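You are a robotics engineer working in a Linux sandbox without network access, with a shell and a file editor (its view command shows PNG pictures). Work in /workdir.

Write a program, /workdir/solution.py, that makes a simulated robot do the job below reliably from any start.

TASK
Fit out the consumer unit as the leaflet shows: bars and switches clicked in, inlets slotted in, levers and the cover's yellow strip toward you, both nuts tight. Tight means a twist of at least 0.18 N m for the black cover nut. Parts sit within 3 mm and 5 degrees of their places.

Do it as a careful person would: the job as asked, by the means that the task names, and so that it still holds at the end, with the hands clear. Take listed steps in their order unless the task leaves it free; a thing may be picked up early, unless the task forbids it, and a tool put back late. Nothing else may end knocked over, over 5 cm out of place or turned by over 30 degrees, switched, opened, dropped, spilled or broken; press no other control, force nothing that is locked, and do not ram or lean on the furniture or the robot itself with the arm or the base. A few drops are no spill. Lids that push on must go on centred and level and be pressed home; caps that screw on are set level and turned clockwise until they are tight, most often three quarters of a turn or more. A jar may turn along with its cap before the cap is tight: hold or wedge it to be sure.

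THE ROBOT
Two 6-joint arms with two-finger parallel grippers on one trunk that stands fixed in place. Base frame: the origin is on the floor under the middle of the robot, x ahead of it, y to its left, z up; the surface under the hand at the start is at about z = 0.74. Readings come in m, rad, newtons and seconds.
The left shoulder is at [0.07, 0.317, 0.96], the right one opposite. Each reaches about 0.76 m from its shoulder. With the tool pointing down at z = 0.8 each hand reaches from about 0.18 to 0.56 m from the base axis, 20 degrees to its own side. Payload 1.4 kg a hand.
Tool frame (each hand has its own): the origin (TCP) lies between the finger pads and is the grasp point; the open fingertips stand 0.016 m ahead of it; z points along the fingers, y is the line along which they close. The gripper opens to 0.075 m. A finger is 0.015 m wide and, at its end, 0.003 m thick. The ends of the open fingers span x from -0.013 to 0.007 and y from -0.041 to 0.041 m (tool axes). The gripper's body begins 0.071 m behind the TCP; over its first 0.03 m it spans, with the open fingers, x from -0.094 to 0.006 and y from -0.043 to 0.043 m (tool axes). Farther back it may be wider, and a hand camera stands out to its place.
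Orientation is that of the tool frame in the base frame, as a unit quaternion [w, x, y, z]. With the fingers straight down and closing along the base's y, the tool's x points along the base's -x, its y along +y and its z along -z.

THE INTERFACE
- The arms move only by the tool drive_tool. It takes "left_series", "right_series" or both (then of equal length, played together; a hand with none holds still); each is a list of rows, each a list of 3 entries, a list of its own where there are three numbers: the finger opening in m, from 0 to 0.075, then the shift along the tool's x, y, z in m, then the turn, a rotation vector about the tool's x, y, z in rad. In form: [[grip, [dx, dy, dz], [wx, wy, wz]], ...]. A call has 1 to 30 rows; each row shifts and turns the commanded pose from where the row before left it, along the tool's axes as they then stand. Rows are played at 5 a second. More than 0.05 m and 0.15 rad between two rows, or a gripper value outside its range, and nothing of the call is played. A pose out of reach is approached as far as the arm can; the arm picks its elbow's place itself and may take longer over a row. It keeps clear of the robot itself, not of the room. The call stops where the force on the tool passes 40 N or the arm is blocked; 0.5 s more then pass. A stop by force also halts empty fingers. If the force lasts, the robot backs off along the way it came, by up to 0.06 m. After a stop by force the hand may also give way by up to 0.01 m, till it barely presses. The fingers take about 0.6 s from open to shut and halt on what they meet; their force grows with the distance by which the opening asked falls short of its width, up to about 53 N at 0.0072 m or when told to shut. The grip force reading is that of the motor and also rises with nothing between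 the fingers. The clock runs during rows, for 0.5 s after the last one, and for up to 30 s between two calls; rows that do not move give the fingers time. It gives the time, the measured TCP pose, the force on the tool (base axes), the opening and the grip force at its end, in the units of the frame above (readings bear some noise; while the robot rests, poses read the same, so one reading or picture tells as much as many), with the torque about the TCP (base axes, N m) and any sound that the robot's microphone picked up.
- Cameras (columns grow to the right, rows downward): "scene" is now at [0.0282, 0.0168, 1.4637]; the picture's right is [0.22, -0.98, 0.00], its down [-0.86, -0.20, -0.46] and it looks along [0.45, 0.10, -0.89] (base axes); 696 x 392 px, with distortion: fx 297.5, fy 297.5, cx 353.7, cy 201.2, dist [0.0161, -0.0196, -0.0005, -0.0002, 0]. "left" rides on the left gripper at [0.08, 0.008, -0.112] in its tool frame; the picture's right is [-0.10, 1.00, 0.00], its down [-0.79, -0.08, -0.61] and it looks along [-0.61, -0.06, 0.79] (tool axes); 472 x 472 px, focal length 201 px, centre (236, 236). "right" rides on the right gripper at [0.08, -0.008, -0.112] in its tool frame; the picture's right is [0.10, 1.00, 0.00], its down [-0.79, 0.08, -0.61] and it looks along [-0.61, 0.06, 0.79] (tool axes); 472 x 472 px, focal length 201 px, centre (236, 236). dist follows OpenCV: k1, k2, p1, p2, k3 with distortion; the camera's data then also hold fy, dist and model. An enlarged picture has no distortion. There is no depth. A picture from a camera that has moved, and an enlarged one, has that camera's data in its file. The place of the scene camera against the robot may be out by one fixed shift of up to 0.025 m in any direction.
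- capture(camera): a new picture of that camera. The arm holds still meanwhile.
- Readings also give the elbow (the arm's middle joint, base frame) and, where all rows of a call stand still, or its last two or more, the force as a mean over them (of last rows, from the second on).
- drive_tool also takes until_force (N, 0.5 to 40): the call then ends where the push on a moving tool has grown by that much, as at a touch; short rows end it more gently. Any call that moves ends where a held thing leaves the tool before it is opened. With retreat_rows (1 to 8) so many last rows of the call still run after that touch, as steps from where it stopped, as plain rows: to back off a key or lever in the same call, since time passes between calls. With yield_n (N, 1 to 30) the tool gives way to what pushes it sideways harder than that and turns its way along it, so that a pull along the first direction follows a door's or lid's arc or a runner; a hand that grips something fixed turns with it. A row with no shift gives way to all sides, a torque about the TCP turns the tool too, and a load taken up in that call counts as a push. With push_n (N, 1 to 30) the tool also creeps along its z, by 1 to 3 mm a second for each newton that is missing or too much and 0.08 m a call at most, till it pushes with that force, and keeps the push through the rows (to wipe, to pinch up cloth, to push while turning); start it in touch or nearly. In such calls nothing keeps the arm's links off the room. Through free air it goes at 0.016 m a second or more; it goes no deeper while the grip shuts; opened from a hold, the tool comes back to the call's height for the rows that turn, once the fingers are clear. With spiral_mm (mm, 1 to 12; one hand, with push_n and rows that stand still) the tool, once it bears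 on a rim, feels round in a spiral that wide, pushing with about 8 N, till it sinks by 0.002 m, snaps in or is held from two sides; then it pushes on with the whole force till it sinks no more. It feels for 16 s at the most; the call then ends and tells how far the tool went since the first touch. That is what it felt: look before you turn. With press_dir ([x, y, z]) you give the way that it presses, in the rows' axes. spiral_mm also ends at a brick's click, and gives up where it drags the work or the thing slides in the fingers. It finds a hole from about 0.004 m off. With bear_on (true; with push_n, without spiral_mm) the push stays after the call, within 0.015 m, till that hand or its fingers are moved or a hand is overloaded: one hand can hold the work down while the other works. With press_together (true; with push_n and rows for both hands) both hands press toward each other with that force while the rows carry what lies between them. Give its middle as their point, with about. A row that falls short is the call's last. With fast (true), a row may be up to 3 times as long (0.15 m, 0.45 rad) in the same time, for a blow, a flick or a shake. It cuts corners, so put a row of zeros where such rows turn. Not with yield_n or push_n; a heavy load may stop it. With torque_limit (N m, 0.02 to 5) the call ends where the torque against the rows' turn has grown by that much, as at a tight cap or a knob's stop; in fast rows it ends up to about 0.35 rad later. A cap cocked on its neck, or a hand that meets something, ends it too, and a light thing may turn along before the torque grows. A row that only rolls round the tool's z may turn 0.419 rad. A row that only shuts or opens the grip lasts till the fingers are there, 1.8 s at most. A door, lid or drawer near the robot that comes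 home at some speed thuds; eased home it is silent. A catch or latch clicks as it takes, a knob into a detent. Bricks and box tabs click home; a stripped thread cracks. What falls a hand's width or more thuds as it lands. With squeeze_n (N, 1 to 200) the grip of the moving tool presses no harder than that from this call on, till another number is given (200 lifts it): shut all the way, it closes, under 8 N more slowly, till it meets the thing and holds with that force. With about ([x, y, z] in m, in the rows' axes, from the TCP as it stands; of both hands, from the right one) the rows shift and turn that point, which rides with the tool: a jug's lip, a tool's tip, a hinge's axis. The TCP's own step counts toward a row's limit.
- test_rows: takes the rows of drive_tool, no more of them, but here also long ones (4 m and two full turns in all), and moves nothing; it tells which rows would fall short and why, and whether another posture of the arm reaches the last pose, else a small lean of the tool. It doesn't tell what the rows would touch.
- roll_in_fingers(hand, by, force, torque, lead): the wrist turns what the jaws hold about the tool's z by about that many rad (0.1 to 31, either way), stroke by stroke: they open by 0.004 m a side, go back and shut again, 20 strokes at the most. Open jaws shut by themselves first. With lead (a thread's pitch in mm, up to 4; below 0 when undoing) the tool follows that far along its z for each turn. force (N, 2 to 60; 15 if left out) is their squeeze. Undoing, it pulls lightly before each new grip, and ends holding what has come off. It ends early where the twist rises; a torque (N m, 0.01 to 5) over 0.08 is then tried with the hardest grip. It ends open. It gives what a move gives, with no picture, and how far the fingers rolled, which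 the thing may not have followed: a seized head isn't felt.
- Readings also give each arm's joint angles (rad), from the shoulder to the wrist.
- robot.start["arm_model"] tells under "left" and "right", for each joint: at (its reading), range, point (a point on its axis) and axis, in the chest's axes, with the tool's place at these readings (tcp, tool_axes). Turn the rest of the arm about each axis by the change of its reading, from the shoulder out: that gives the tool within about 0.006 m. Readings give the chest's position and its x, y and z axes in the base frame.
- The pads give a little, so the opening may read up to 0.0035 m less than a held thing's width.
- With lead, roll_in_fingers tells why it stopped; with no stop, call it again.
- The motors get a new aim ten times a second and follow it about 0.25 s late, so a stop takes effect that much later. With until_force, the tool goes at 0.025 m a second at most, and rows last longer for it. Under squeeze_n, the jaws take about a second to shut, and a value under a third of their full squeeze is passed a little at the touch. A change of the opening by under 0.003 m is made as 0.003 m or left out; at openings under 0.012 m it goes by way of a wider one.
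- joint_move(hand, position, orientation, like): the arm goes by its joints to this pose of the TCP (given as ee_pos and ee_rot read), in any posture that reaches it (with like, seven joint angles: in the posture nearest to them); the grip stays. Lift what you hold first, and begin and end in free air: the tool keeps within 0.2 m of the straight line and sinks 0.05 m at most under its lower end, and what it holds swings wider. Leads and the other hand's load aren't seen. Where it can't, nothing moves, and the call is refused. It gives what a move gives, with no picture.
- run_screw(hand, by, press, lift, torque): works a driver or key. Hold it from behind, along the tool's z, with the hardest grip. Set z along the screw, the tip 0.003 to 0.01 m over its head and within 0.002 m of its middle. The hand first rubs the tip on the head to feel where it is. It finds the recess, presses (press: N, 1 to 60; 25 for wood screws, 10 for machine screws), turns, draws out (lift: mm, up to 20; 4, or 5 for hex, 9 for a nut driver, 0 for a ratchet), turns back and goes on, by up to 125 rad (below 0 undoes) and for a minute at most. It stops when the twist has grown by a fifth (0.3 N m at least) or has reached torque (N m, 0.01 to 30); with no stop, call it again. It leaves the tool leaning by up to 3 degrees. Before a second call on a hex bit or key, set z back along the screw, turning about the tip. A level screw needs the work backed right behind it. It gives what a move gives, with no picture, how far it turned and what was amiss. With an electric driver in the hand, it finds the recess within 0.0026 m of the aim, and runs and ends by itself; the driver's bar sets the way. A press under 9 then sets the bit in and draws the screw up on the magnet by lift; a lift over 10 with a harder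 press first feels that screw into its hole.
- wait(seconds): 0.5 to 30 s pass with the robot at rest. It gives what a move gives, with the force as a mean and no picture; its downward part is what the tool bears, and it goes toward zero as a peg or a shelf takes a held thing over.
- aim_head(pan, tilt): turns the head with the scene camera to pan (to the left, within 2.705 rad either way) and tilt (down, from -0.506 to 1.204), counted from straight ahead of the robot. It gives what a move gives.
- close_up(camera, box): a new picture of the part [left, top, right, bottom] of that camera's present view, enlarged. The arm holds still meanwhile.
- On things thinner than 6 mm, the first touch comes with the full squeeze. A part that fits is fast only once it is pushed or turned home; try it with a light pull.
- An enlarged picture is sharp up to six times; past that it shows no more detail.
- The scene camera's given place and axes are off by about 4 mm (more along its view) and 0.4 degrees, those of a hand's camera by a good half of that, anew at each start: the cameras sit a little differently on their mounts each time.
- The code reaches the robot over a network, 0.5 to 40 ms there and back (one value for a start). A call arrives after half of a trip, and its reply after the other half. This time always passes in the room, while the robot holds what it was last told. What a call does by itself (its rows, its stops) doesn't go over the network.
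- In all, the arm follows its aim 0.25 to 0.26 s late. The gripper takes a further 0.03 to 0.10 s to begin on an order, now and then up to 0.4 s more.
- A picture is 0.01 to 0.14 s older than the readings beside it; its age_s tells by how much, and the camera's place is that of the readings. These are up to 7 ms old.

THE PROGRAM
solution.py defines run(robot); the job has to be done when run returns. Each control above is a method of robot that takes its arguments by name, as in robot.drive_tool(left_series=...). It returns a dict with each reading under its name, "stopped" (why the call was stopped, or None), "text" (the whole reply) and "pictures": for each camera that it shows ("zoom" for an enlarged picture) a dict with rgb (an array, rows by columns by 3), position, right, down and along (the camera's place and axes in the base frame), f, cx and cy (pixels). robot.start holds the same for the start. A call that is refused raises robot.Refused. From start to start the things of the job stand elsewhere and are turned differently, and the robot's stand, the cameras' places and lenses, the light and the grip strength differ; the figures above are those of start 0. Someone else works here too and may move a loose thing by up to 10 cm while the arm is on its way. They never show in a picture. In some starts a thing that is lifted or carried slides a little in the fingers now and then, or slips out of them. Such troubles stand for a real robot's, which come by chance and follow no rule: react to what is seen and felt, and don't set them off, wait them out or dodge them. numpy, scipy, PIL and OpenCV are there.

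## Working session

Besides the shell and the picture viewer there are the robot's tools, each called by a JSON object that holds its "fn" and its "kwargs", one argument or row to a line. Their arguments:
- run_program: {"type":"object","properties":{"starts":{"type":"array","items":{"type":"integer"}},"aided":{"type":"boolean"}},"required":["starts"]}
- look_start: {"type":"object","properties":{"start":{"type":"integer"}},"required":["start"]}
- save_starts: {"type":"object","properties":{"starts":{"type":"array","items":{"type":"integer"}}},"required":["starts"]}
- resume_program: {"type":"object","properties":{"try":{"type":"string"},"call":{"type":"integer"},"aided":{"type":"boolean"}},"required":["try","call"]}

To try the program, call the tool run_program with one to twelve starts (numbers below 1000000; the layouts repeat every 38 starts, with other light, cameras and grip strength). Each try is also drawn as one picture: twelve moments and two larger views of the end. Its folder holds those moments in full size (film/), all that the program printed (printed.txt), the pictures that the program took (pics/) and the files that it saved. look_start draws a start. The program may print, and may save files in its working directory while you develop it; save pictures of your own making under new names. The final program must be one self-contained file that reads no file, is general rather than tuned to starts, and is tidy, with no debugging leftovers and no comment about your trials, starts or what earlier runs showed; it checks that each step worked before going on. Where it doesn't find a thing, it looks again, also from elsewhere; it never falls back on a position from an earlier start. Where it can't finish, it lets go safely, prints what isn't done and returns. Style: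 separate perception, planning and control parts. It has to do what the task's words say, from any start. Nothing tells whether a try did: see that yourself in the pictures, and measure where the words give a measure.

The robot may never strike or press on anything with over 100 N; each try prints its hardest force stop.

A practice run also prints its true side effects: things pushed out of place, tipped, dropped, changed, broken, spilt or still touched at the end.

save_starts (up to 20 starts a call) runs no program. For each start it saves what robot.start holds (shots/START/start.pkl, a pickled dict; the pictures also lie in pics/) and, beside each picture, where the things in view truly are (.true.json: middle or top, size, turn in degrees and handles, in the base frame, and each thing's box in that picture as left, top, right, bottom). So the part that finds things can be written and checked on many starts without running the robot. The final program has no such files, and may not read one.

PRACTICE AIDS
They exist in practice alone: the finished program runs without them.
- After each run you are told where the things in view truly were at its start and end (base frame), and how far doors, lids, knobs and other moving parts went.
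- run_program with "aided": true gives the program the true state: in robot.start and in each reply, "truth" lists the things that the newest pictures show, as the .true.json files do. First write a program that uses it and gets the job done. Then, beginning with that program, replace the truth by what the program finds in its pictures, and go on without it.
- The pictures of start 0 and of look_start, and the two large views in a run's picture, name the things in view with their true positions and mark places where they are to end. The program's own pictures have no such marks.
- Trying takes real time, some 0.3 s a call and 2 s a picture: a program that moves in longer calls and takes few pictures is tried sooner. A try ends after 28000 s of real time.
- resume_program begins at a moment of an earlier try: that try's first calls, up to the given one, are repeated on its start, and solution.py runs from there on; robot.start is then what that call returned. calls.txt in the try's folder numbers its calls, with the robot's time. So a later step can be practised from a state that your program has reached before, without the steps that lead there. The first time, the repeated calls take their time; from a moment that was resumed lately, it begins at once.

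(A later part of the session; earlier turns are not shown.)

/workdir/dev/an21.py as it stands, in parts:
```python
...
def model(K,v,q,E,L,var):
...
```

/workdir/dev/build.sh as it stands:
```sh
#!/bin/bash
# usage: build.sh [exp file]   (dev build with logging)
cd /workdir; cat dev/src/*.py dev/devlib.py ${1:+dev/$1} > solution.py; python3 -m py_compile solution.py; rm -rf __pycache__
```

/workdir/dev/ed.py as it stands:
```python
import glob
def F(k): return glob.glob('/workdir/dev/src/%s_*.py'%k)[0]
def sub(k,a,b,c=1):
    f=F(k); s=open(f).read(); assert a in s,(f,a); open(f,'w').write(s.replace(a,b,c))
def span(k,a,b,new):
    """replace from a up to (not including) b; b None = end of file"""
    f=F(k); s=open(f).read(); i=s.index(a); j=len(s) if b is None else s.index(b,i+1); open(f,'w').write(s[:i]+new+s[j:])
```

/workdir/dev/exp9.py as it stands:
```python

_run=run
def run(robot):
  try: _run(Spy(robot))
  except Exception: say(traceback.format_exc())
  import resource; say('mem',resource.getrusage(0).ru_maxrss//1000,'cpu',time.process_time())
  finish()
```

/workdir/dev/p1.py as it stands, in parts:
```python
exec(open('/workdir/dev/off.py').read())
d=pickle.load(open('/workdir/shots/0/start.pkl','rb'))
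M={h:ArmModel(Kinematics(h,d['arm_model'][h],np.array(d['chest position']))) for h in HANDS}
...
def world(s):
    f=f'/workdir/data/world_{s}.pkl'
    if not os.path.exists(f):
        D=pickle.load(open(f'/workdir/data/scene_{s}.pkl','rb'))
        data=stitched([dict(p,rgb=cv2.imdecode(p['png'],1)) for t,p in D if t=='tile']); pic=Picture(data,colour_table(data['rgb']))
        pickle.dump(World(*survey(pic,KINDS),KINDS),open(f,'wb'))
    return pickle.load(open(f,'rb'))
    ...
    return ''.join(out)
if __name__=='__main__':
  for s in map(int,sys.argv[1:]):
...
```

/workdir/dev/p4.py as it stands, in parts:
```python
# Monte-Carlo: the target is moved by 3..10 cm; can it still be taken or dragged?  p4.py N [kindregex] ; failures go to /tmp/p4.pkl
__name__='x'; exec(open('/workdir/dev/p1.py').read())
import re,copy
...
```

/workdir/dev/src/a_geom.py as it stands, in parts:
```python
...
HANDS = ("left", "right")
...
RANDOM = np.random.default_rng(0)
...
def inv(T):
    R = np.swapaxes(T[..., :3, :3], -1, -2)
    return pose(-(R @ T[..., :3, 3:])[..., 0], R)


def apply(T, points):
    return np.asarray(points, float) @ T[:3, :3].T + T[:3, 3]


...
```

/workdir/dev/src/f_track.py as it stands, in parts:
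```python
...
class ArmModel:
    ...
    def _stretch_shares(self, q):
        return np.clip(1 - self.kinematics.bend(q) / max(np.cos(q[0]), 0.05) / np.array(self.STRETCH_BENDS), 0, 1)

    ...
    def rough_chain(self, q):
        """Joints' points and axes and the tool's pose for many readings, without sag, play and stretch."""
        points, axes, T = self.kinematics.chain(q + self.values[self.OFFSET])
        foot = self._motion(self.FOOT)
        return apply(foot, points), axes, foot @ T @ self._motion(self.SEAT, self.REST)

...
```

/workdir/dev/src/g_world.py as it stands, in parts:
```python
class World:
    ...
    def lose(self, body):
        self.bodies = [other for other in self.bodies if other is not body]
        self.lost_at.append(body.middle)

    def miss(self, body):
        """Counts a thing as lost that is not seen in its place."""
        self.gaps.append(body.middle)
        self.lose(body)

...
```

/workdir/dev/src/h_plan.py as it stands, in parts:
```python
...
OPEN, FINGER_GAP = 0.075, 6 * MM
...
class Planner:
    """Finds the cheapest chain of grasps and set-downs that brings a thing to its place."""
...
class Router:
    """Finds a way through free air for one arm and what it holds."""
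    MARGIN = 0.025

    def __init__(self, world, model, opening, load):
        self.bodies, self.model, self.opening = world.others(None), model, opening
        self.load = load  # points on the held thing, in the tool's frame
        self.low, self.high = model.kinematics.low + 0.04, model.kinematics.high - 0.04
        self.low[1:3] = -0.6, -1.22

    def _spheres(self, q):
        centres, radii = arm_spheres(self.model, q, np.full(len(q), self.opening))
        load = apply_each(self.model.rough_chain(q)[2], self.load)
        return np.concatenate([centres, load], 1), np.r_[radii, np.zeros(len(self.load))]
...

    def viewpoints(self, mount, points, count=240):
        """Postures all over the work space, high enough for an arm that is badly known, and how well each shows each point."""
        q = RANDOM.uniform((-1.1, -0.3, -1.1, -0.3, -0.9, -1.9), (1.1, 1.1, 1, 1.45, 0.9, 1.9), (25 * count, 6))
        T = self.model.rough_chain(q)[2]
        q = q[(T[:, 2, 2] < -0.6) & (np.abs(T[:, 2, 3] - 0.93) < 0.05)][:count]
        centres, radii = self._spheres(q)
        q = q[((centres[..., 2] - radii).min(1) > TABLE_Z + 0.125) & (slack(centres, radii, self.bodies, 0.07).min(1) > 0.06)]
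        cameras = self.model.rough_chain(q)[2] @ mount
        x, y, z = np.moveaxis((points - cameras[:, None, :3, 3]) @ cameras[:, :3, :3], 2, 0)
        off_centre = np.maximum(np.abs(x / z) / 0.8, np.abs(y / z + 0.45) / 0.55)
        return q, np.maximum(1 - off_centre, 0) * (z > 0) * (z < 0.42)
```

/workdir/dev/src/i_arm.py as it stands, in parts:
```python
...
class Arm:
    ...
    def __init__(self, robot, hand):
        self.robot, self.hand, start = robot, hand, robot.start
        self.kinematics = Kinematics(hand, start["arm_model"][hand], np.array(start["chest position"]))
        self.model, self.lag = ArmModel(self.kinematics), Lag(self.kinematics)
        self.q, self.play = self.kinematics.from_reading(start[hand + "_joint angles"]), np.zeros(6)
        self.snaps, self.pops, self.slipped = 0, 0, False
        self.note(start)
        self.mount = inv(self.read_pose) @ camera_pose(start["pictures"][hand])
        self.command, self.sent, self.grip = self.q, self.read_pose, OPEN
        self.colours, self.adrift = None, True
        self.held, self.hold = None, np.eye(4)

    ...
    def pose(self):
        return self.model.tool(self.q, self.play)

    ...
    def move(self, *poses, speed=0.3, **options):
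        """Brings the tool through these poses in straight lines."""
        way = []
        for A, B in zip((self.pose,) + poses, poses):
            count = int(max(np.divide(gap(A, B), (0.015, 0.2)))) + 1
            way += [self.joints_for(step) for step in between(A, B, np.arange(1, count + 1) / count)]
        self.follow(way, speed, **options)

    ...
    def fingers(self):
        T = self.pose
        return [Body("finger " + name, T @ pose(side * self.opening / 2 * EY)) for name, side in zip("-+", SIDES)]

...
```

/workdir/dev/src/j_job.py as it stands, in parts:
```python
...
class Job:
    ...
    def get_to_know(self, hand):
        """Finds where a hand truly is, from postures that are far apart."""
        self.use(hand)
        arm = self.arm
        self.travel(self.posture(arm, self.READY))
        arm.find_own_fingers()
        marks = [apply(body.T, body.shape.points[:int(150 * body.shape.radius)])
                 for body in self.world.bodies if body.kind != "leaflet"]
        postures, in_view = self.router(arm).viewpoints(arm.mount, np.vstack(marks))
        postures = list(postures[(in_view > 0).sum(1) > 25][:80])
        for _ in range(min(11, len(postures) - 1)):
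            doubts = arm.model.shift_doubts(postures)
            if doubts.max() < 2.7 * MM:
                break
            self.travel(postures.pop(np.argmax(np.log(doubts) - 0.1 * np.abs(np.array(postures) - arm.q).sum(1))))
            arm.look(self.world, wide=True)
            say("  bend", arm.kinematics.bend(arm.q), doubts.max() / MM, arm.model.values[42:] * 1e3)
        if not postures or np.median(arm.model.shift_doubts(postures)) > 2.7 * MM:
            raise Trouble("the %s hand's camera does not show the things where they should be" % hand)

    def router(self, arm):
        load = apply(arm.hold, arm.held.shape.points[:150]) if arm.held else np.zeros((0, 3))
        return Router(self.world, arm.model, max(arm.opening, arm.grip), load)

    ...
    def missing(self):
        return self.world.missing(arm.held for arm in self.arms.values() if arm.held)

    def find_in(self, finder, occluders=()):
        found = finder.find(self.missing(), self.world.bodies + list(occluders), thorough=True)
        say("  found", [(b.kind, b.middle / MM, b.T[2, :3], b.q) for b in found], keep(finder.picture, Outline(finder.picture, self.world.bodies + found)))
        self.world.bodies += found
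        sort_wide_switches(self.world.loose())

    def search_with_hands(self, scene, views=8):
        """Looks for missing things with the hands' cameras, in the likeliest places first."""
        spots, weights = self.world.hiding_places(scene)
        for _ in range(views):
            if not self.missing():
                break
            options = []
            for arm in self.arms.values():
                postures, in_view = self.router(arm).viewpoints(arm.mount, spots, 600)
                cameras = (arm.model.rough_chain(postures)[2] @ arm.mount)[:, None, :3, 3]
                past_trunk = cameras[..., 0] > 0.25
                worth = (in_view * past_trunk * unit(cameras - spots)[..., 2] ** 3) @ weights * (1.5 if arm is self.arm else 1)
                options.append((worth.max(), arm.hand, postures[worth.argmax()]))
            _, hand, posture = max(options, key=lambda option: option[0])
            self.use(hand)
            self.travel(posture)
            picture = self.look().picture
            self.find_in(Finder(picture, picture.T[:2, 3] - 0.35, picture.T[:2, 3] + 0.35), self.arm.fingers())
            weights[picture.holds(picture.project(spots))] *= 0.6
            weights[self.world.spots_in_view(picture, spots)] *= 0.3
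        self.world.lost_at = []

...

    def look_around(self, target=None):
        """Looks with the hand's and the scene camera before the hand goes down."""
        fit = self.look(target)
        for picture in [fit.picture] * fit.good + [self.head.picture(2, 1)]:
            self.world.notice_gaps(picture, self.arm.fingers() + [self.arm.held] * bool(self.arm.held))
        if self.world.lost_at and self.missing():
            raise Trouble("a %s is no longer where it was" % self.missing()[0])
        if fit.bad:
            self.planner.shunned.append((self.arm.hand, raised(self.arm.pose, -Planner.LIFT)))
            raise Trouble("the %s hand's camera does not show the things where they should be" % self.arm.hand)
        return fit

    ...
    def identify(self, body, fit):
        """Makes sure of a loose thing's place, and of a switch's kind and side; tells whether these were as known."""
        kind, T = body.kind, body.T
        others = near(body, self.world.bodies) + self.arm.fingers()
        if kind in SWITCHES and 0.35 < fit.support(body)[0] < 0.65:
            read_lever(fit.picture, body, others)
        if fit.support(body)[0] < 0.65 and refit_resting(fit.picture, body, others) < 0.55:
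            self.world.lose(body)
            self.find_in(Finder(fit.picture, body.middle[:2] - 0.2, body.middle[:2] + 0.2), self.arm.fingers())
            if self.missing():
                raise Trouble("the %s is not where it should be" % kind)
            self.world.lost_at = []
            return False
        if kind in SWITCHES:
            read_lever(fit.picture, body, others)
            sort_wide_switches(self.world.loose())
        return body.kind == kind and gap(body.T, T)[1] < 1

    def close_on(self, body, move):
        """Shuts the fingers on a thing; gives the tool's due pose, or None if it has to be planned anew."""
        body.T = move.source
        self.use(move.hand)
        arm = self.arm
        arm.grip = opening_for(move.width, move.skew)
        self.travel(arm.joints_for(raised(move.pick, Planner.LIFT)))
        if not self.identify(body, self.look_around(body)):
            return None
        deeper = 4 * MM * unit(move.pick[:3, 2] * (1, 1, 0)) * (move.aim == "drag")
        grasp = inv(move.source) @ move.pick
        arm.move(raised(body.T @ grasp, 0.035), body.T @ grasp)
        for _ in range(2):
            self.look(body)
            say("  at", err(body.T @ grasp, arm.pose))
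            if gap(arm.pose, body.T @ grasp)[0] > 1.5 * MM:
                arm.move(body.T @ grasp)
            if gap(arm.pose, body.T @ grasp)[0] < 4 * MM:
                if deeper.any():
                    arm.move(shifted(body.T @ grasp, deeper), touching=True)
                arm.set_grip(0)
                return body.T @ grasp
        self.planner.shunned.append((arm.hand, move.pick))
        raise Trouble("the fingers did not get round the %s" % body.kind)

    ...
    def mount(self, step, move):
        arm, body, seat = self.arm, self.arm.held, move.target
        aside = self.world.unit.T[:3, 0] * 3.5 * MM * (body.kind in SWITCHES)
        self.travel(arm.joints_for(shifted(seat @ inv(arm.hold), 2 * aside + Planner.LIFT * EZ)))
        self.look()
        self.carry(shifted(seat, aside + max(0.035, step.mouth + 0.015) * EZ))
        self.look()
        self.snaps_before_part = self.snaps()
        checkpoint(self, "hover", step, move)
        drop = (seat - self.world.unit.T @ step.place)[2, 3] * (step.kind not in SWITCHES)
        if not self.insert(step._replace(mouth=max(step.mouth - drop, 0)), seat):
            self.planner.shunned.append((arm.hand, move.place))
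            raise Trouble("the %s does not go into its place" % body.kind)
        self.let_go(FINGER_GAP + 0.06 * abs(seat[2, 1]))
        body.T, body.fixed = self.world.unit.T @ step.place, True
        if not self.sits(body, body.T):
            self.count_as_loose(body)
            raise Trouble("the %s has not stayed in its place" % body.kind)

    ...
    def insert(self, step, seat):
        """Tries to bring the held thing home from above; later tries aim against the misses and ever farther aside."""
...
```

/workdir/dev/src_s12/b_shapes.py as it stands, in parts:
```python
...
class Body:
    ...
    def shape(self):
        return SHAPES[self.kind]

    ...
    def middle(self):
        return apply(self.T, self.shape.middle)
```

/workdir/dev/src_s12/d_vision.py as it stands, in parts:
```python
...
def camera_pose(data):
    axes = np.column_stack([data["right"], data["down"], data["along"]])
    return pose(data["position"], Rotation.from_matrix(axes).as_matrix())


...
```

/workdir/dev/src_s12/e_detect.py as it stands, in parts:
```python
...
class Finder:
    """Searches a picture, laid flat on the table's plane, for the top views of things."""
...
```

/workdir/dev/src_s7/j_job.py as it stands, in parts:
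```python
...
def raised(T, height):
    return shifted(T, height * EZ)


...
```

```bash
cd /workdir/dev && cat > /tmp/e.py <<'EOF'
import sys; sys.path.insert(0,'/workdir/dev')
from ed import *
sub('j','''            self.planner.shunned.append((self.arm.hand, raised(self.arm.pose, -Planner.LIFT)))
''','''            self.shun(raised(self.arm.pose, -Planner.LIFT))
''')
sub('j','self.planner.shunned.append((arm.hand, move.pick))','self.shun(move.pick)',9)
sub('j','self.planner.shunned.append((arm.hand, move.place))','self.shun(move.place)',9)
sub('j','''    def look_around(self''','''    def shun(self, tool):
        """Notes that the working hand has failed at this pose, so that the next try differs."""
        self.planner.shunned.append((self.arm.hand, tool))

    def look_around(self''')
sub('j','''            self.world.lose(body)
            self.find_in(Finder(fit.picture, body.middle[:2] - 0.2, body.middle[:2] + 0.2), self.arm.fingers())
            if self.missing():
''','''            self.world.miss(body)
            self.find_in(Finder(fit.picture, body.middle[:2] - 0.2, body.middle[:2] + 0.2), self.arm.fingers())
            if self.missing():
                self.shun(raised(self.arm.pose, -Planner.LIFT))
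''')
EOF
python3 /tmp/e.py; grep -n "shun" src/j_job.py; ./build.sh exp9.py; df -h /workdir | tail -1; cat > an24.py <<'EOF'
exec(open('/workdir/dev/p1.py').read().replace("__main__","x"))
for s in range(0,38):
    if not os.path.exists(f'/workdir/data/world_{s}.pkl'): continue
    W=world(s); o=''
    for h in HANDS:
        m=M[h]; mount=inv(pose(d[h+'_ee_pos'],Rotation.from_quat(np.roll(d[h+'_ee_rot'],-1)).as_matrix()))@camera_pose(d['pictures'][h])
        marks=[apply(b.T,b.shape.points[:int(150*b.shape.radius)]) for b in W.bodies if b.kind!='leaflet']
        P,v=Router(W,m,OPEN,np.zeros((0,3))).viewpoints(mount,np.vstack(marks)); P=P[(v>0).sum(1)>25]; n=len(P); P=P[:80]
        sh=np.array([m._stretch_shares(q) for q in P]); o+='  %s n%3d  %d %d max %.2f'%(h[0],n,(sh[:,0]>0).sum(),(sh[:,1]>0).sum(),sh[:,1].max())
    print(s,o)
EOF
python3 an24.py
```

```text
145:    def shun(self, tool):
147:        self.planner.shunned.append((self.arm.hand, tool))
157:            self.shun(raised(self.arm.pose, -Planner.LIFT))
179:                self.shun(raised(self.arm.pose, -Planner.LIFT))
210:        self.shun(move.pick)
221:            self.shun(move.pick)
230:            self.shun(move.pick)
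294:            self.shun(move.place)
/dev/vda        252G   18G   64G  22% /
0   l n102  8 1 max 0.45  r n 39  7 1 max 0.12
1   l n 84  16 5 max 0.16  r n 63  9 2 max 0.15
2   l n 78  17 2 max 0.20  r n 59  7 1 max 0.10
3   l n 64  14 3 max 0.40  r n 72  13 3 max 0.20
4   l n 86  8 2 max 0.35  r n 50  9 2 max 0.20
5   l n 85  8 1 max 0.54  r n 59  12 4 max 0.56
6   l n 78  12 1 max 0.09  r n 56  4 2 max 0.02
7   l n 95  10 1 max 0.02  r n 58  13 5 max 0.44
8   l n 65  13 4 max 0.18  r n 70  8 6 max 0.46
9   l n 90  12 6 max 0.52  r n 62  14 3 max 0.45
10   l n 84  10 0 max 0.00  r n 72  9 1 max 0.07
11   l n 77  18 5 max 0.51  r n 62  9 2 max 0.28
12   l n 86  10 5 max 0.26  r n 61  13 4 max 0.22
13   l n 96  5 1 max 0.56  r n 69  8 1 max 0.01
14   l n 89  8 1 max 0.13  r n 52  5 1 max 0.30
15   l n 78  11 0 max 0.00  r n 60  12 2 max 0.40
16   l n 81  11 1 max 0.22  r n 48  9 0 max 0.00
17   l n 82  10 0 max 0.00  r n 66  9 3 max 0.42
18   l n 77  19 5 max 0.51  r n 71  11 5 max 0.57
19   l n 71  16 7 max 0.34  r n 64  6 2 max 0.46
20   l n 93  9 3 max 0.36  r n 53  15 2 max 0.33
21   l n 81  18 4 max 0.37  r n 62  14 2 max 0.16
22   l n 79  16 5 max 0.52  r n 43  4 1 max 0.31
23   l n 67  13 2 max 0.22  r n 74  8 5 max 0.44
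24   l n 89  13 4 max 0.37  r n 69  15 6 max 0.31
25   l n 81  7 2 max 0.58  r n 49  9 1 max 0.10
26   l n 81  12 5 max 0.52  r n 64  17 5 max 0.29
27   l n 80  7 1 max 0.03  r n 45  6 1 max 0.50
28   l n 77  11 2 max 0.34  r n 71  12 4 max 0.57
29   l n 68  9 3 max 0.17  r n 71  15 2 max 0.24
30   l n 68  13 5 max 0.50  r n 76  17 4 max 0.53
31   l n 84  21 10 max 0.56  r n 56  15 4 max 0.51
32   l n 59  10 6 max 0.49  r n 77  12 3 max 0.51
33   l n 77  12 3 max 0.36  r n 68  11 1 max 0.06
34   l n 92  14 3 max 0.38  r n 38  12 3 max 0.47
35   l n 73  7 3 max 0.37  r n 42  10 3 max 0.48
36   l n 87  13 1 max 0.20  r n 68  4 1 max 0.15
37   l n 67  9 0 max 0.00  r n 70  14 3 max 0.38
```

```bash
cd /workdir/dev && cat > /tmp/e.py <<'EOF'
import sys; sys.path.insert(0,'/workdir/dev')
from ed import *
sub('h','''    MARGIN = 0.025
''','''    MARGIN = 0.025
    ALL_OVER = (-1.1, -0.3, -0.9, -0.3, -0.9, -1.9), (1.1, 1.1, 1, 1.45, 0.9, 1.9)  # bounds of postures to look from
    STRETCHED = (-0.6, 0.6, -1.13, 0.3, -0.5, -1.9), (0.6, 1.3, -0.6, 1.45, 0.5, 1.9)
''')
span('h','    def viewpoints(self','        T = self.model.rough_chain(q)[2]\n        q = q[(T[:, 2, 2]','''    def viewpoints(self, mount, points, bounds, count=240):
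        """Random postures, high enough for an arm that is badly known, and how well each shows each point."""
        q = RANDOM.uniform(*bounds, (25 * count, 6))
''')
sub('j','viewpoints(arm.mount, spots, 600)','viewpoints(arm.mount, spots, Router.ALL_OVER, 600)')
span('j','''        postures, in_view = self.router(arm).viewpoints(arm.mount, np.vstack(marks))
''','''            doubts = arm''','''        postures = []
        for bounds, count in ((Router.ALL_OVER, 40), (Router.STRETCHED, 15)):
            sample, in_view = self.router(arm).viewpoints(arm.mount, np.vstack(marks), bounds)
            postures += list(sample[(in_view > 0).sum(1) > 25][:count])
        for _ in range(min(12, len(postures) - 1)):
''')
EOF
python3 /tmp/e.py; sed -i 's/np.vstack(marks)); P=/np.vstack(marks),Router.STRETCHED); P=/; s/P=P\[:80\]/P=P[:15]/' an24.py; python3 an24.py | awk 'NR%3==0'; ./build.sh exp9.py
```

```text
2   l n 98  15 12 max 0.59  r n 41  15 9 max 0.54
5   l n 65  15 8 max 0.38  r n 34  15 8 max 0.54
8   l n 77  15 6 max 0.58  r n 58  15 10 max 0.56
11   l n 90  15 10 max 0.55  r n 52  15 6 max 0.43
14   l n 61  15 12 max 0.44  r n 21  15 7 max 0.48
17   l n 62  15 10 max 0.61  r n 21  15 5 max 0.57
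20   l n 94  15 8 max 0.61  r n 51  15 5 max 0.47
23   l n 81  15 7 max 0.41  r n 37  15 6 max 0.45
26   l n 93  15 8 max 0.59  r n 55  15 9 max 0.55
29   l n 89  15 11 max 0.64  r n 55  15 9 max 0.50
32   l n 84  15 11 max 0.64  r n 63  15 6 max 0.61
35   l n 59  15 7 max 0.28  r n 40  15 6 max 0.51
```

{"fn": "run_program", "kwargs": {
  "starts": [105,102,90,110,86,81]
}}

```text
start 105: the program ran to its end; ended at 1878 s after 1074 calls; force stops 0; side effects: none; picture: runs/049_start105/film.png
truly, at the start (base frame, m): cable inlet middle [0.316, -0.165, 0.758], turned 148.0 degrees; cable inlet middle [0.646, -0.122, 0.758], turned 93.0 degrees; cable inlet middle [0.298, -0.064, 0.758], turned 44.0 degrees; cable inlet middle [0.269, -0.215, 0.758], turned -151.0 degrees; white front cover middle [0.409, -0.481, 0.763], turned 1.0 degrees; red main switch middle [0.478, 0.398, 0.758], turned 106.0 degrees; blue earth leakage switch middle [0.727, 0.255, 0.758], turned -173.0 degrees; narrow circuit breaker middle [0.595, -0.004, 0.776], turned -100.0 degrees; narrow circuit breaker middle [0.534, 0.249, 0.776], turned -112.0 degrees; narrow circuit breaker middle [0.406, 0.193, 0.776], turned -75.0 degrees; blue earth leakage switch middle [0.634, 0.138, 0.758], turned 50.0 degrees; narrow circuit breaker middle [0.514, 0.174, 0.776], turned -108.0 degrees; narrow circuit breaker middle [0.5, 0.126, 0.776], turned -85.0 degrees; narrow circuit breaker middle [0.482, 0.042, 0.776], turned -81.0 degrees; green earth bar middle [0.564, 0.334, 0.746], turned 103.0 degrees; blue neutral bar middle [0.412, 0.331, 0.746], turned -7.0 degrees
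truly, at the end (base frame, m): white front cover middle [0.488, -0.171, 0.785], turned -100.0 degrees; red main switch middle [0.505, -0.082, 0.783], turned -100.0 degrees; blue earth leakage switch middle [0.482, -0.208, 0.783], turned -101.0 degrees; narrow circuit breaker middle [0.471, -0.27, 0.783], turned -101.0 degrees; narrow circuit breaker middle [0.477, -0.234, 0.783], turned -101.0 degrees; narrow circuit breaker middle [0.49, -0.163, 0.783], turned -101.0 degrees; blue earth leakage switch middle [0.499, -0.118, 0.783], turned -100.0 degrees; narrow circuit breaker middle [0.474, -0.252, 0.783], turned -101.0 degrees; narrow circuit breaker middle [0.487, -0.181, 0.783], turned -101.0 degrees; narrow circuit breaker middle [0.494, -0.145, 0.783], turned -101.0 degrees; green earth bar middle [0.438, -0.081, 0.756], turned -100.0 degrees; blue neutral bar middle [0.409, -0.239, 0.756], turned 79.0 degrees; black cover nut middle [0.464, -0.308, 0.809], turned 58.0 degrees; black cover nut middle [0.513, -0.036, 0.809], turned 57.0 degrees
The consumer unit is fitted out.

start 102: the program ran to its end; ended at 1947 s after 1067 calls; force stops 0; side effects: none; picture: runs/049_start102/film.png
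truly, at the start (base frame, m): cable inlet middle [0.297, 0.103, 0.758], turned -137.0 degrees; cable inlet middle [0.361, 0.076, 0.758], turned -115.0 degrees; cable inlet middle [0.308, -0.072, 0.758], turned 143.0 degrees; cable inlet middle [0.33, -0.242, 0.758], turned -73.0 degrees; white front cover middle [0.549, -0.468, 0.763], turned 177.0 degrees; red main switch middle [0.694, 0.397, 0.758], turned 40.0 degrees; blue earth leakage switch middle [0.642, 0.268, 0.758], turned -114.0 degrees; narrow circuit breaker middle [0.598, 0.107, 0.776], turned -94.0 degrees; narrow circuit breaker middle [0.554, 0.382, 0.776], turned -115.0 degrees; narrow circuit breaker middle [0.4, 0.318, 0.776], turned -108.0 degrees; blue earth leakage switch middle [0.426, 0.435, 0.758], turned 151.0 degrees; narrow circuit breaker middle [0.523, 0.275, 0.776], turned -94.0 degrees; narrow circuit breaker middle [0.468, 0.206, 0.776], turned -121.0 degrees; narrow circuit breaker middle [0.573, 0.175, 0.776], turned -77.0 degrees; green earth bar middle [0.322, 0.002, 0.746], turned -99.0 degrees; blue neutral bar middle [0.325, 0.188, 0.746], turned -39.0 degrees
truly, at the end (base frame, m): cable inlet middle [0.592, -0.059, 0.762], turned 89.0 degrees; cable inlet middle [0.59, -0.171, 0.762], turned -91.0 degrees; cable inlet middle [0.593, -0.003, 0.762], turned -91.0 degrees; cable inlet middle [0.591, -0.115, 0.762], turned 89.0 degrees; white front cover middle [0.512, -0.085, 0.785], turned -91.0 degrees; red main switch middle [0.513, 0.005, 0.783], turned -91.0 degrees; blue earth leakage switch middle [0.511, -0.122, 0.783], turned -91.0 degrees; narrow circuit breaker middle [0.51, -0.186, 0.783], turned -92.0 degrees; narrow circuit breaker middle [0.51, -0.149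, 0.783], turned -91.0 degrees; narrow circuit breaker middle [0.512, -0.058, 0.783], turned -92.0 degrees; blue earth leakage switch middle [0.513, -0.031, 0.782], turned -91.0 degrees; narrow circuit breaker middle [0.511, -0.095, 0.783], turned -91.0 degrees; narrow circuit breaker middle [0.512, -0.076, 0.783], turned -92.0 degrees; narrow circuit breaker middle [0.51, -0.167, 0.783], turned -92.0 degrees; green earth bar middle [0.447, -0.004, 0.756], turned -91.0 degrees; blue neutral bar middle [0.446, -0.084, 0.756], turned -91.0 degrees
The consumer unit is fitted out.

start 90: the program ran to its end; ended at 1688 s after 974 calls; force stops 0; side effects: none; picture: runs/049_start90/film.png
truly, at the start (base frame, m): cable inlet middle [0.269, 0.278, 0.758], turned 143.0 degrees; cable inlet middle [0.353, 0.297, 0.758], turned 104.0 degrees; cable inlet middle [0.283, -0.11, 0.758], turned -97.0 degrees; cable inlet middle [0.254, -0.059, 0.758], turned -98.0 degrees; white front cover middle [0.322, -0.421, 0.763], turned 55.0 degrees; red main switch middle [0.474, 0.47, 0.758], turned -78.0 degrees; blue earth leakage switch middle [0.627, 0.446, 0.758], turned -48.0 degrees; narrow circuit breaker middle [0.6, 0.123, 0.776], turned -109.0 degrees; narrow circuit breaker middle [0.579, 0.344, 0.776], turned -83.0 degrees; narrow circuit breaker middle [0.475, 0.33, 0.776], turned -125.0 degrees; blue earth leakage switch middle [0.553, 0.246, 0.776], turned -82.0 degrees; narrow circuit breaker middle [0.435, 0.269, 0.776], turned -80.0 degrees; narrow circuit breaker middle [0.432, 0.209, 0.776], turned -106.0 degrees; narrow circuit breaker middle [0.424, 0.168, 0.776], turned -99.0 degrees; green earth bar middle [0.269, 0.073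, 0.746], turned -175.0 degrees; blue neutral bar middle [0.361, 0.375, 0.746], turned -89.0 degrees
truly, at the end (base frame, m): cable inlet middle [0.526, 0.015, 0.762], turned -98.0 degrees; cable inlet middle [0.503, -0.151, 0.762], turned 82.0 degrees; cable inlet middle [0.511, -0.095, 0.762], turned -99.0 degrees; cable inlet middle [0.519, -0.04, 0.762], turned -98.0 degrees; white front cover middle [0.435, -0.058, 0.785], turned -98.0 degrees; red main switch middle [0.448, 0.033, 0.783], turned -98.0 degrees; blue earth leakage switch middle [0.43, -0.093, 0.783], turned -98.0 degrees; narrow circuit breaker middle [0.421, -0.156, 0.783], turned -98.0 degrees; narrow circuit breaker middle [0.424, -0.138, 0.783], turned -98.0 degrees; narrow circuit breaker middle [0.426, -0.12, 0.783], turned -98.0 degrees; blue earth leakage switch middle [0.443, -0.003, 0.783], turned -98.0 degrees; narrow circuit breaker middle [0.439, -0.03, 0.783], turned -98.0 degrees; narrow circuit breaker middle [0.434, -0.066, 0.783], turned -98.0 degrees; narrow circuit breaker middle [0.437, -0.048, 0.783], turned -98.0 degrees; green earth bar middle [0.381, 0.032, 0.756], turned -98.0 degrees; blue neutral bar middle [0.359, -0.127, 0.756], turned 82.0 degrees
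Setback at the neutral bar (part 2): a neutral bar is no longer where it was.
The consumer unit is fitted out.

start 110: the program ran to its end; ended at 1728 s after 1037 calls; force stops 0; side effects: none; picture: runs/049_start110/film.png
truly, at the start (base frame, m): cable inlet middle [0.556, 0.235, 0.758], turned -97.0 degrees; cable inlet middle [0.271, 0.258, 0.758], turned -92.0 degrees; cable inlet middle [0.61, 0.024, 0.758], turned 171.0 degrees; cable inlet middle [0.547, -0.08, 0.758], turned -172.0 degrees; white front cover middle [0.525, -0.286, 0.763], turned 161.0 degrees; red main switch middle [0.622, 0.458, 0.758], turned 177.0 degrees; blue earth leakage switch middle [0.35, 0.601, 0.758], turned 153.0 degrees; narrow circuit breaker middle [0.513, 0.321, 0.776], turned -47.0 degrees; narrow circuit breaker middle [0.466, 0.466, 0.776], turned -71.0 degrees; narrow circuit breaker middle [0.333, 0.438, 0.776], turned -85.0 degrees; blue earth leakage switch middle [0.196, 0.404, 0.758], turned 171.0 degrees; narrow circuit breaker middle [0.313, 0.386, 0.776], turned -83.0 degrees; narrow circuit breaker middle [0.414, 0.4, 0.776], turned -86.0 degrees; narrow circuit breaker middle [0.392, 0.323, 0.776], turned -71.0 degrees; green earth bar middle [0.297, 0.152, 0.746], turned 70.0 degrees; blue neutral bar middle [0.465, 0.534, 0.746], turned -128.0 degrees
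truly, at the end (base frame, m): cable inlet middle [0.54, 0.138, 0.762], turned -81.0 degrees; cable inlet middle [0.559, 0.028, 0.762], turned -80.0 degrees; cable inlet middle [0.549, 0.083, 0.762], turned -80.0 degrees; white front cover middle [0.466, 0.098, 0.785], turned -80.0 degrees; red main switch middle [0.45, 0.187, 0.783], turned -80.0 degrees; blue earth leakage switch middle [0.456, 0.151, 0.783], turned -80.0 degrees; narrow circuit breaker middle [0.477, 0.034, 0.783], turned -80.0 degrees; narrow circuit breaker middle [0.467, 0.088, 0.783], turned -81.0 degrees; narrow circuit breaker middle [0.483, -0.002, 0.783], turned -81.0 degrees; blue earth leakage switch middle [0.472, 0.061, 0.783], turned -80.0 degrees; narrow circuit breaker middle [0.464, 0.106, 0.783], turned -81.0 degrees; narrow circuit breaker middle [0.48, 0.016, 0.783], turned -81.0 degrees; narrow circuit breaker middle [0.461, 0.124, 0.783], turned -81.0 degrees; blue neutral bar middle [0.414, 0.007, 0.756], turned -80.0 degrees; black cover nut middle [0.489, -0.039, 0.809], turned 83.0 degrees; black cover nut middle [0.442, 0.233, 0.809], turned -37.0 degrees
Setback at the earth bar (part 1): the fingers did not get round the earth bar.
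Setback at the inlet (part 7): the inlet does not go into its place.
The consumer unit is fitted out.

start 86: the program ran to its end; ended at 1835 s after 1071 calls; force stops 0; side effects: none; picture: runs/049_start86/film.png
truly, at the start (base frame, m): cable inlet middle [0.294, -0.107, 0.758], turned 34.0 degrees; cable inlet middle [0.373, -0.043, 0.758], turned 118.0 degrees; cable inlet middle [0.316, -0.017, 0.758], turned 149.0 degrees; cable inlet middle [0.302, -0.219, 0.758], turned 36.0 degrees; white front cover middle [0.429, -0.47, 0.763], turned 132.0 degrees; red main switch middle [0.697, 0.389, 0.758], turned -174.0 degrees; blue earth leakage switch middle [0.731, 0.24, 0.758], turned 45.0 degrees; narrow circuit breaker middle [0.581, 0.176, 0.776], turned -73.0 degrees; narrow circuit breaker middle [0.581, 0.36, 0.776], turned -69.0 degrees; narrow circuit breaker middle [0.538, 0.299, 0.776], turned -109.0 degrees; blue earth leakage switch middle [0.355, 0.214, 0.758], turned -180.0 degrees; narrow circuit breaker middle [0.574, 0.24, 0.776], turned -107.0 degrees; narrow circuit breaker middle [0.466, 0.208, 0.776], turned -78.0 degrees; narrow circuit breaker middle [0.473, 0.151, 0.776], turned -107.0 degrees; green earth bar middle [0.432, 0.42, 0.746], turned 53.0 degrees; blue neutral bar middle [0.365, 0.12, 0.746], turned -14.0 degrees
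truly, at the end (base frame, m): cable inlet middle [0.558, -0.161, 0.762], turned -98.0 degrees; cable inlet middle [0.572, -0.05, 0.762], turned 83.0 degrees; cable inlet middle [0.578, 0.005, 0.762], turned -97.0 degrees; cable inlet middle [0.565, -0.106, 0.762], turned -97.0 degrees; white front cover middle [0.49, -0.069, 0.785], turned -97.0 degrees; red main switch middle [0.5, 0.022, 0.783], turned -97.0 degrees; blue earth leakage switch middle [0.485, -0.104, 0.783], turned -97.0 degrees; narrow circuit breaker middle [0.488, -0.077, 0.783], turned -97.0 degrees; narrow circuit breaker middle [0.481, -0.132, 0.783], turned -97.0 degrees; narrow circuit breaker middle [0.479, -0.15, 0.783], turned -97.0 degrees; blue earth leakage switch middle [0.496, -0.014, 0.783], turned -97.0 degrees; narrow circuit breaker middle [0.477, -0.168, 0.783], turned -98.0 degrees; narrow circuit breaker middle [0.492, -0.041, 0.783], turned -97.0 degrees; narrow circuit breaker middle [0.49, -0.059, 0.783], turned -97.0 degrees; blue neutral bar middle [0.414, -0.14, 0.756], turned 83.0 degrees; blue neutral bar middle [0.424, -0.06, 0.756], turned 83.0 degrees
Setback at the neutral bar (part 3): the neutral bar is not where it should be.
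Setback at the nut (part 18): a nut is no longer where it was.
The consumer unit is fitted out.

start 81: the program ran to its end; ended at 1933 s after 1103 calls; force stops 0; side effects: none; picture: runs/049_start81/film.png
truly, at the start (base frame, m): cable inlet middle [0.296, 0.21, 0.758], turned -30.0 degrees; cable inlet middle [0.306, -0.163, 0.758], turned -93.0 degrees; cable inlet middle [0.306, -0.013, 0.758], turned -144.0 degrees; cable inlet middle [0.388, -0.207, 0.758], turned -79.0 degrees; white front cover middle [0.449, -0.471, 0.763], turned 180.0 degrees; red main switch middle [0.6, 0.217, 0.758], turned 53.0 degrees; blue earth leakage switch middle [0.588, 0.411, 0.758], turned 81.0 degrees; narrow circuit breaker middle [0.645, 0.062, 0.776], turned -50.0 degrees; narrow circuit breaker middle [0.427, 0.368, 0.776], turned -61.0 degrees; narrow circuit breaker middle [0.414, 0.274, 0.776], turned -89.0 degrees; blue earth leakage switch middle [0.735, 0.183, 0.758], turned -41.0 degrees; narrow circuit breaker middle [0.352, 0.15, 0.776], turned -75.0 degrees; narrow circuit breaker middle [0.447, 0.197, 0.776], turned -89.0 degrees; narrow circuit breaker middle [0.323, 0.077, 0.776], turned -79.0 degrees; green earth bar middle [0.298, 0.35, 0.746], turned 163.0 degrees; blue neutral bar middle [0.506, 0.122, 0.746], turned 161.0 degrees
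truly, at the end (base frame, m): cable inlet middle [0.573, -0.18, 0.762], turned -89.0 degrees; cable inlet middle [0.572, -0.068, 0.762], turned -89.0 degrees; cable inlet middle [0.572, -0.012, 0.762], turned 90.0 degrees; cable inlet middle [0.572, -0.124, 0.762], turned -90.0 degrees; white front cover middle [0.494, -0.097, 0.785], turned -89.0 degrees; red main switch middle [0.492, -0.006, 0.783], turned -90.0 degrees; blue earth leakage switch middle [0.492, -0.042, 0.783], turned -89.0 degrees; narrow circuit breaker middle [0.493, -0.197, 0.783], turned 90.0 degrees; narrow circuit breaker middle [0.493, -0.16, 0.783], turned -90.0 degrees; narrow circuit breaker middle [0.493, -0.106, 0.783], turned -90.0 degrees; blue earth leakage switch middle [0.493, -0.133, 0.783], turned -89.0 degrees; narrow circuit breaker middle [0.492, -0.088, 0.783], turned -89.0 degrees; narrow circuit breaker middle [0.493, -0.179, 0.783], turned -90.0 degrees; narrow circuit breaker middle [0.492, -0.069, 0.783], turned -89.0 degrees; blue neutral bar middle [0.426, -0.097, 0.756], turned -90.0 degrees; blue neutral bar middle [0.427, -0.177, 0.756], turned 90.0 degrees
Setback at the breaker (part 16): the left arm fell short: stopped in row 7 (left hand): the held thing left the tool; the commanded pose is now the measured one.
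Setback at the nut (part 18): the fingers did not close on the nut.
The consumer unit is fitted out.
```

```bash
cd /workdir/runs/049_start81 && grep -n "part 16" log.txt; awk '/part 16/{f=1} f{print} /part 17/{if(f) exit}' log.txt | cut -c1-200 | grep -v CK | head -90
```

```text
475:1158 breaker (part 16) call 700 breaker [634.2  52.2 776.5] left 2.67 set down tilt 50 44.20 skew 0 lean 0
483:1190 breaker (part 16) call 728 breaker [658.1  11.6 748.9] left 5.30 drag tilt 52 23.20 skew 0 lean 0
490:1213 breaker (part 16) call 743 breaker [626.6  96.0 748.9] left 4.60 set down tilt 50 44.20 skew 0 lean 0
503:1237 breaker (part 16) call 761 breaker [309.1  60.3 748.9] right 2.34 final tilt 50 44.20 skew 0 lean 0
1158 breaker (part 16) call 700 breaker [634.2  52.2 776.5] left 2.67 set down tilt 50 44.20 skew 0 lean 0
1167   look #191 l (0.76,564)  corr [1.0 0.7 0.5] 0.1
1170   look #192 l (0.79,530)  corr [-1.0  0.3  0.1] 0.1
1170   at [ 0.9 -0.6 -1.3  0.1  0.1 -0.0]
1175    !! 712 drive_tool stopped in row 7 (left hand): the held thing left the tool; the commanded pose is now the measured one []
1175 TROUBLE the left arm fell short: stopped in row 7 (left hand): the held thing left the tool; the commanded pose is now the measured one
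1188   found [('breaker', array([658.1,  11.6, 748.9]), array([-1.0,  0.0,  0.0]), (0.93, np.float64(0.94)))] #193
1190 breaker (part 16) call 728 breaker [658.1  11.6 748.9] left 5.30 drag tilt 52 23.20 skew 0 lean 0
1198   look #194 l (0.87,287)  corr [0.5 0.1 0.9] 0.1
1201   look #195 l (0.57,153)  corr [-0.3  0.0 -0.1] 0.1
1201   at [ 4.4 -1.8 -0.5  0.3  0.7 -0.5]
1203   drag 22.10 [-29.7  85.0   0.0] 0.88
1211   look #196 l (0.88,443)  corr [0.3 0.6 0.3] 0.1
1213 breaker (part 16) call 743 breaker [626.6  96.0 748.9] left 4.60 set down tilt 50 44.20 skew 0 lean 0
1216   look #197 l (0.85,502)  corr [0.3 0.6 0.7] 0.1
1219   look #198 l (0.68,200)  corr [-0.5 -0.0  0.4] 0.1
1219   at [ 0.7 -1.4 -0.6  0.4 -0.2  0.4]
1224   refit 0.59 0.59 False [-0.2  0.3 -0.6  0.1  0.2 -0.0]
1224   look #199 l (0.80,442)  corr [ 1.1  0.6 -0.2] 0.1 held (0.59,100)
1224   hold [-1.1  0.3  0.0 -0.2 -0.5 -0.2] 43.90 w 1.00
1230   refit 0.57 0.55 False [-0.2  0.0 -0.9 -0.0  0.0  0.2]
1230   look #200 l (0.78,551)  corr [-0.1 -0.0 -0.0] 0.1 held (0.57,91)
1234   down [-0.1 -1.2 -1.2 -0.0  0.1  0.2] w 0.97
1237   look #201 l (0.82,1151)  corr [ 0.0 -0.3  0.4] 0.2
1237   rests (0.83,101)
1237 breaker (part 16) call 761 breaker [309.1  60.3 748.9] right 2.34 final tilt 50 44.20 skew 0 lean 0
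1249   look #202 r (0.77,394)  corr [ 0.3 -0.4  0.2] 0.1
1252   look #203 r (0.70,313)  corr [ 0.1  0.2 -0.2] 0.1
1252   at [-0.4 -0.7  0.6 -0.2  0.1  0.0]
1256   refit 0.56 0.56 False [-0.0  0.1 -0.6  0.0 -0.0  0.0]
1256   look #204 r (0.73,368)  corr [-0.5 -0.1 -1.0] 0.1 held (0.56,88)
1256   hold [ 0.3 -0.1 -0.7  0.3 -0.4  0.3] 43.90 w 1.21
1265   look #205 r (0.83,1688)  corr [-0.5  0.6  0.2] 0.0 held (0.66,77)
1268   look #206 r (0.82,1709)  corr [ 0.1 -0.4 -0.1] 0.1 held (0.66,76)
1269   hover [ 0.3 -0.2  1.0 -0.2 -0.1  0.1]
1272   look #207 r (0.81,1678)  corr [0.0 0.0 0.5] 0.1 held (0.61,63)
1272   seen [-0.9 -0.9  2.1 -0.6  0.8  0.2] bend 1.22
1278    !! 787 drive_tool heard: snap ['heard']
1278   pressed 25 [-0.8  1.1 25.5] True
1283   look #208 r (0.83,1615)  corr [ 0.1  0.5 -0.1] 0.1
1283   sits 0.63 0.58
1283   latches lacking 0
1286 cover (part 17) call 791 cover [ 441.8 -482.2  763.0] right 1.25 final tilt 5 52.80 skew 0 lean 0
```

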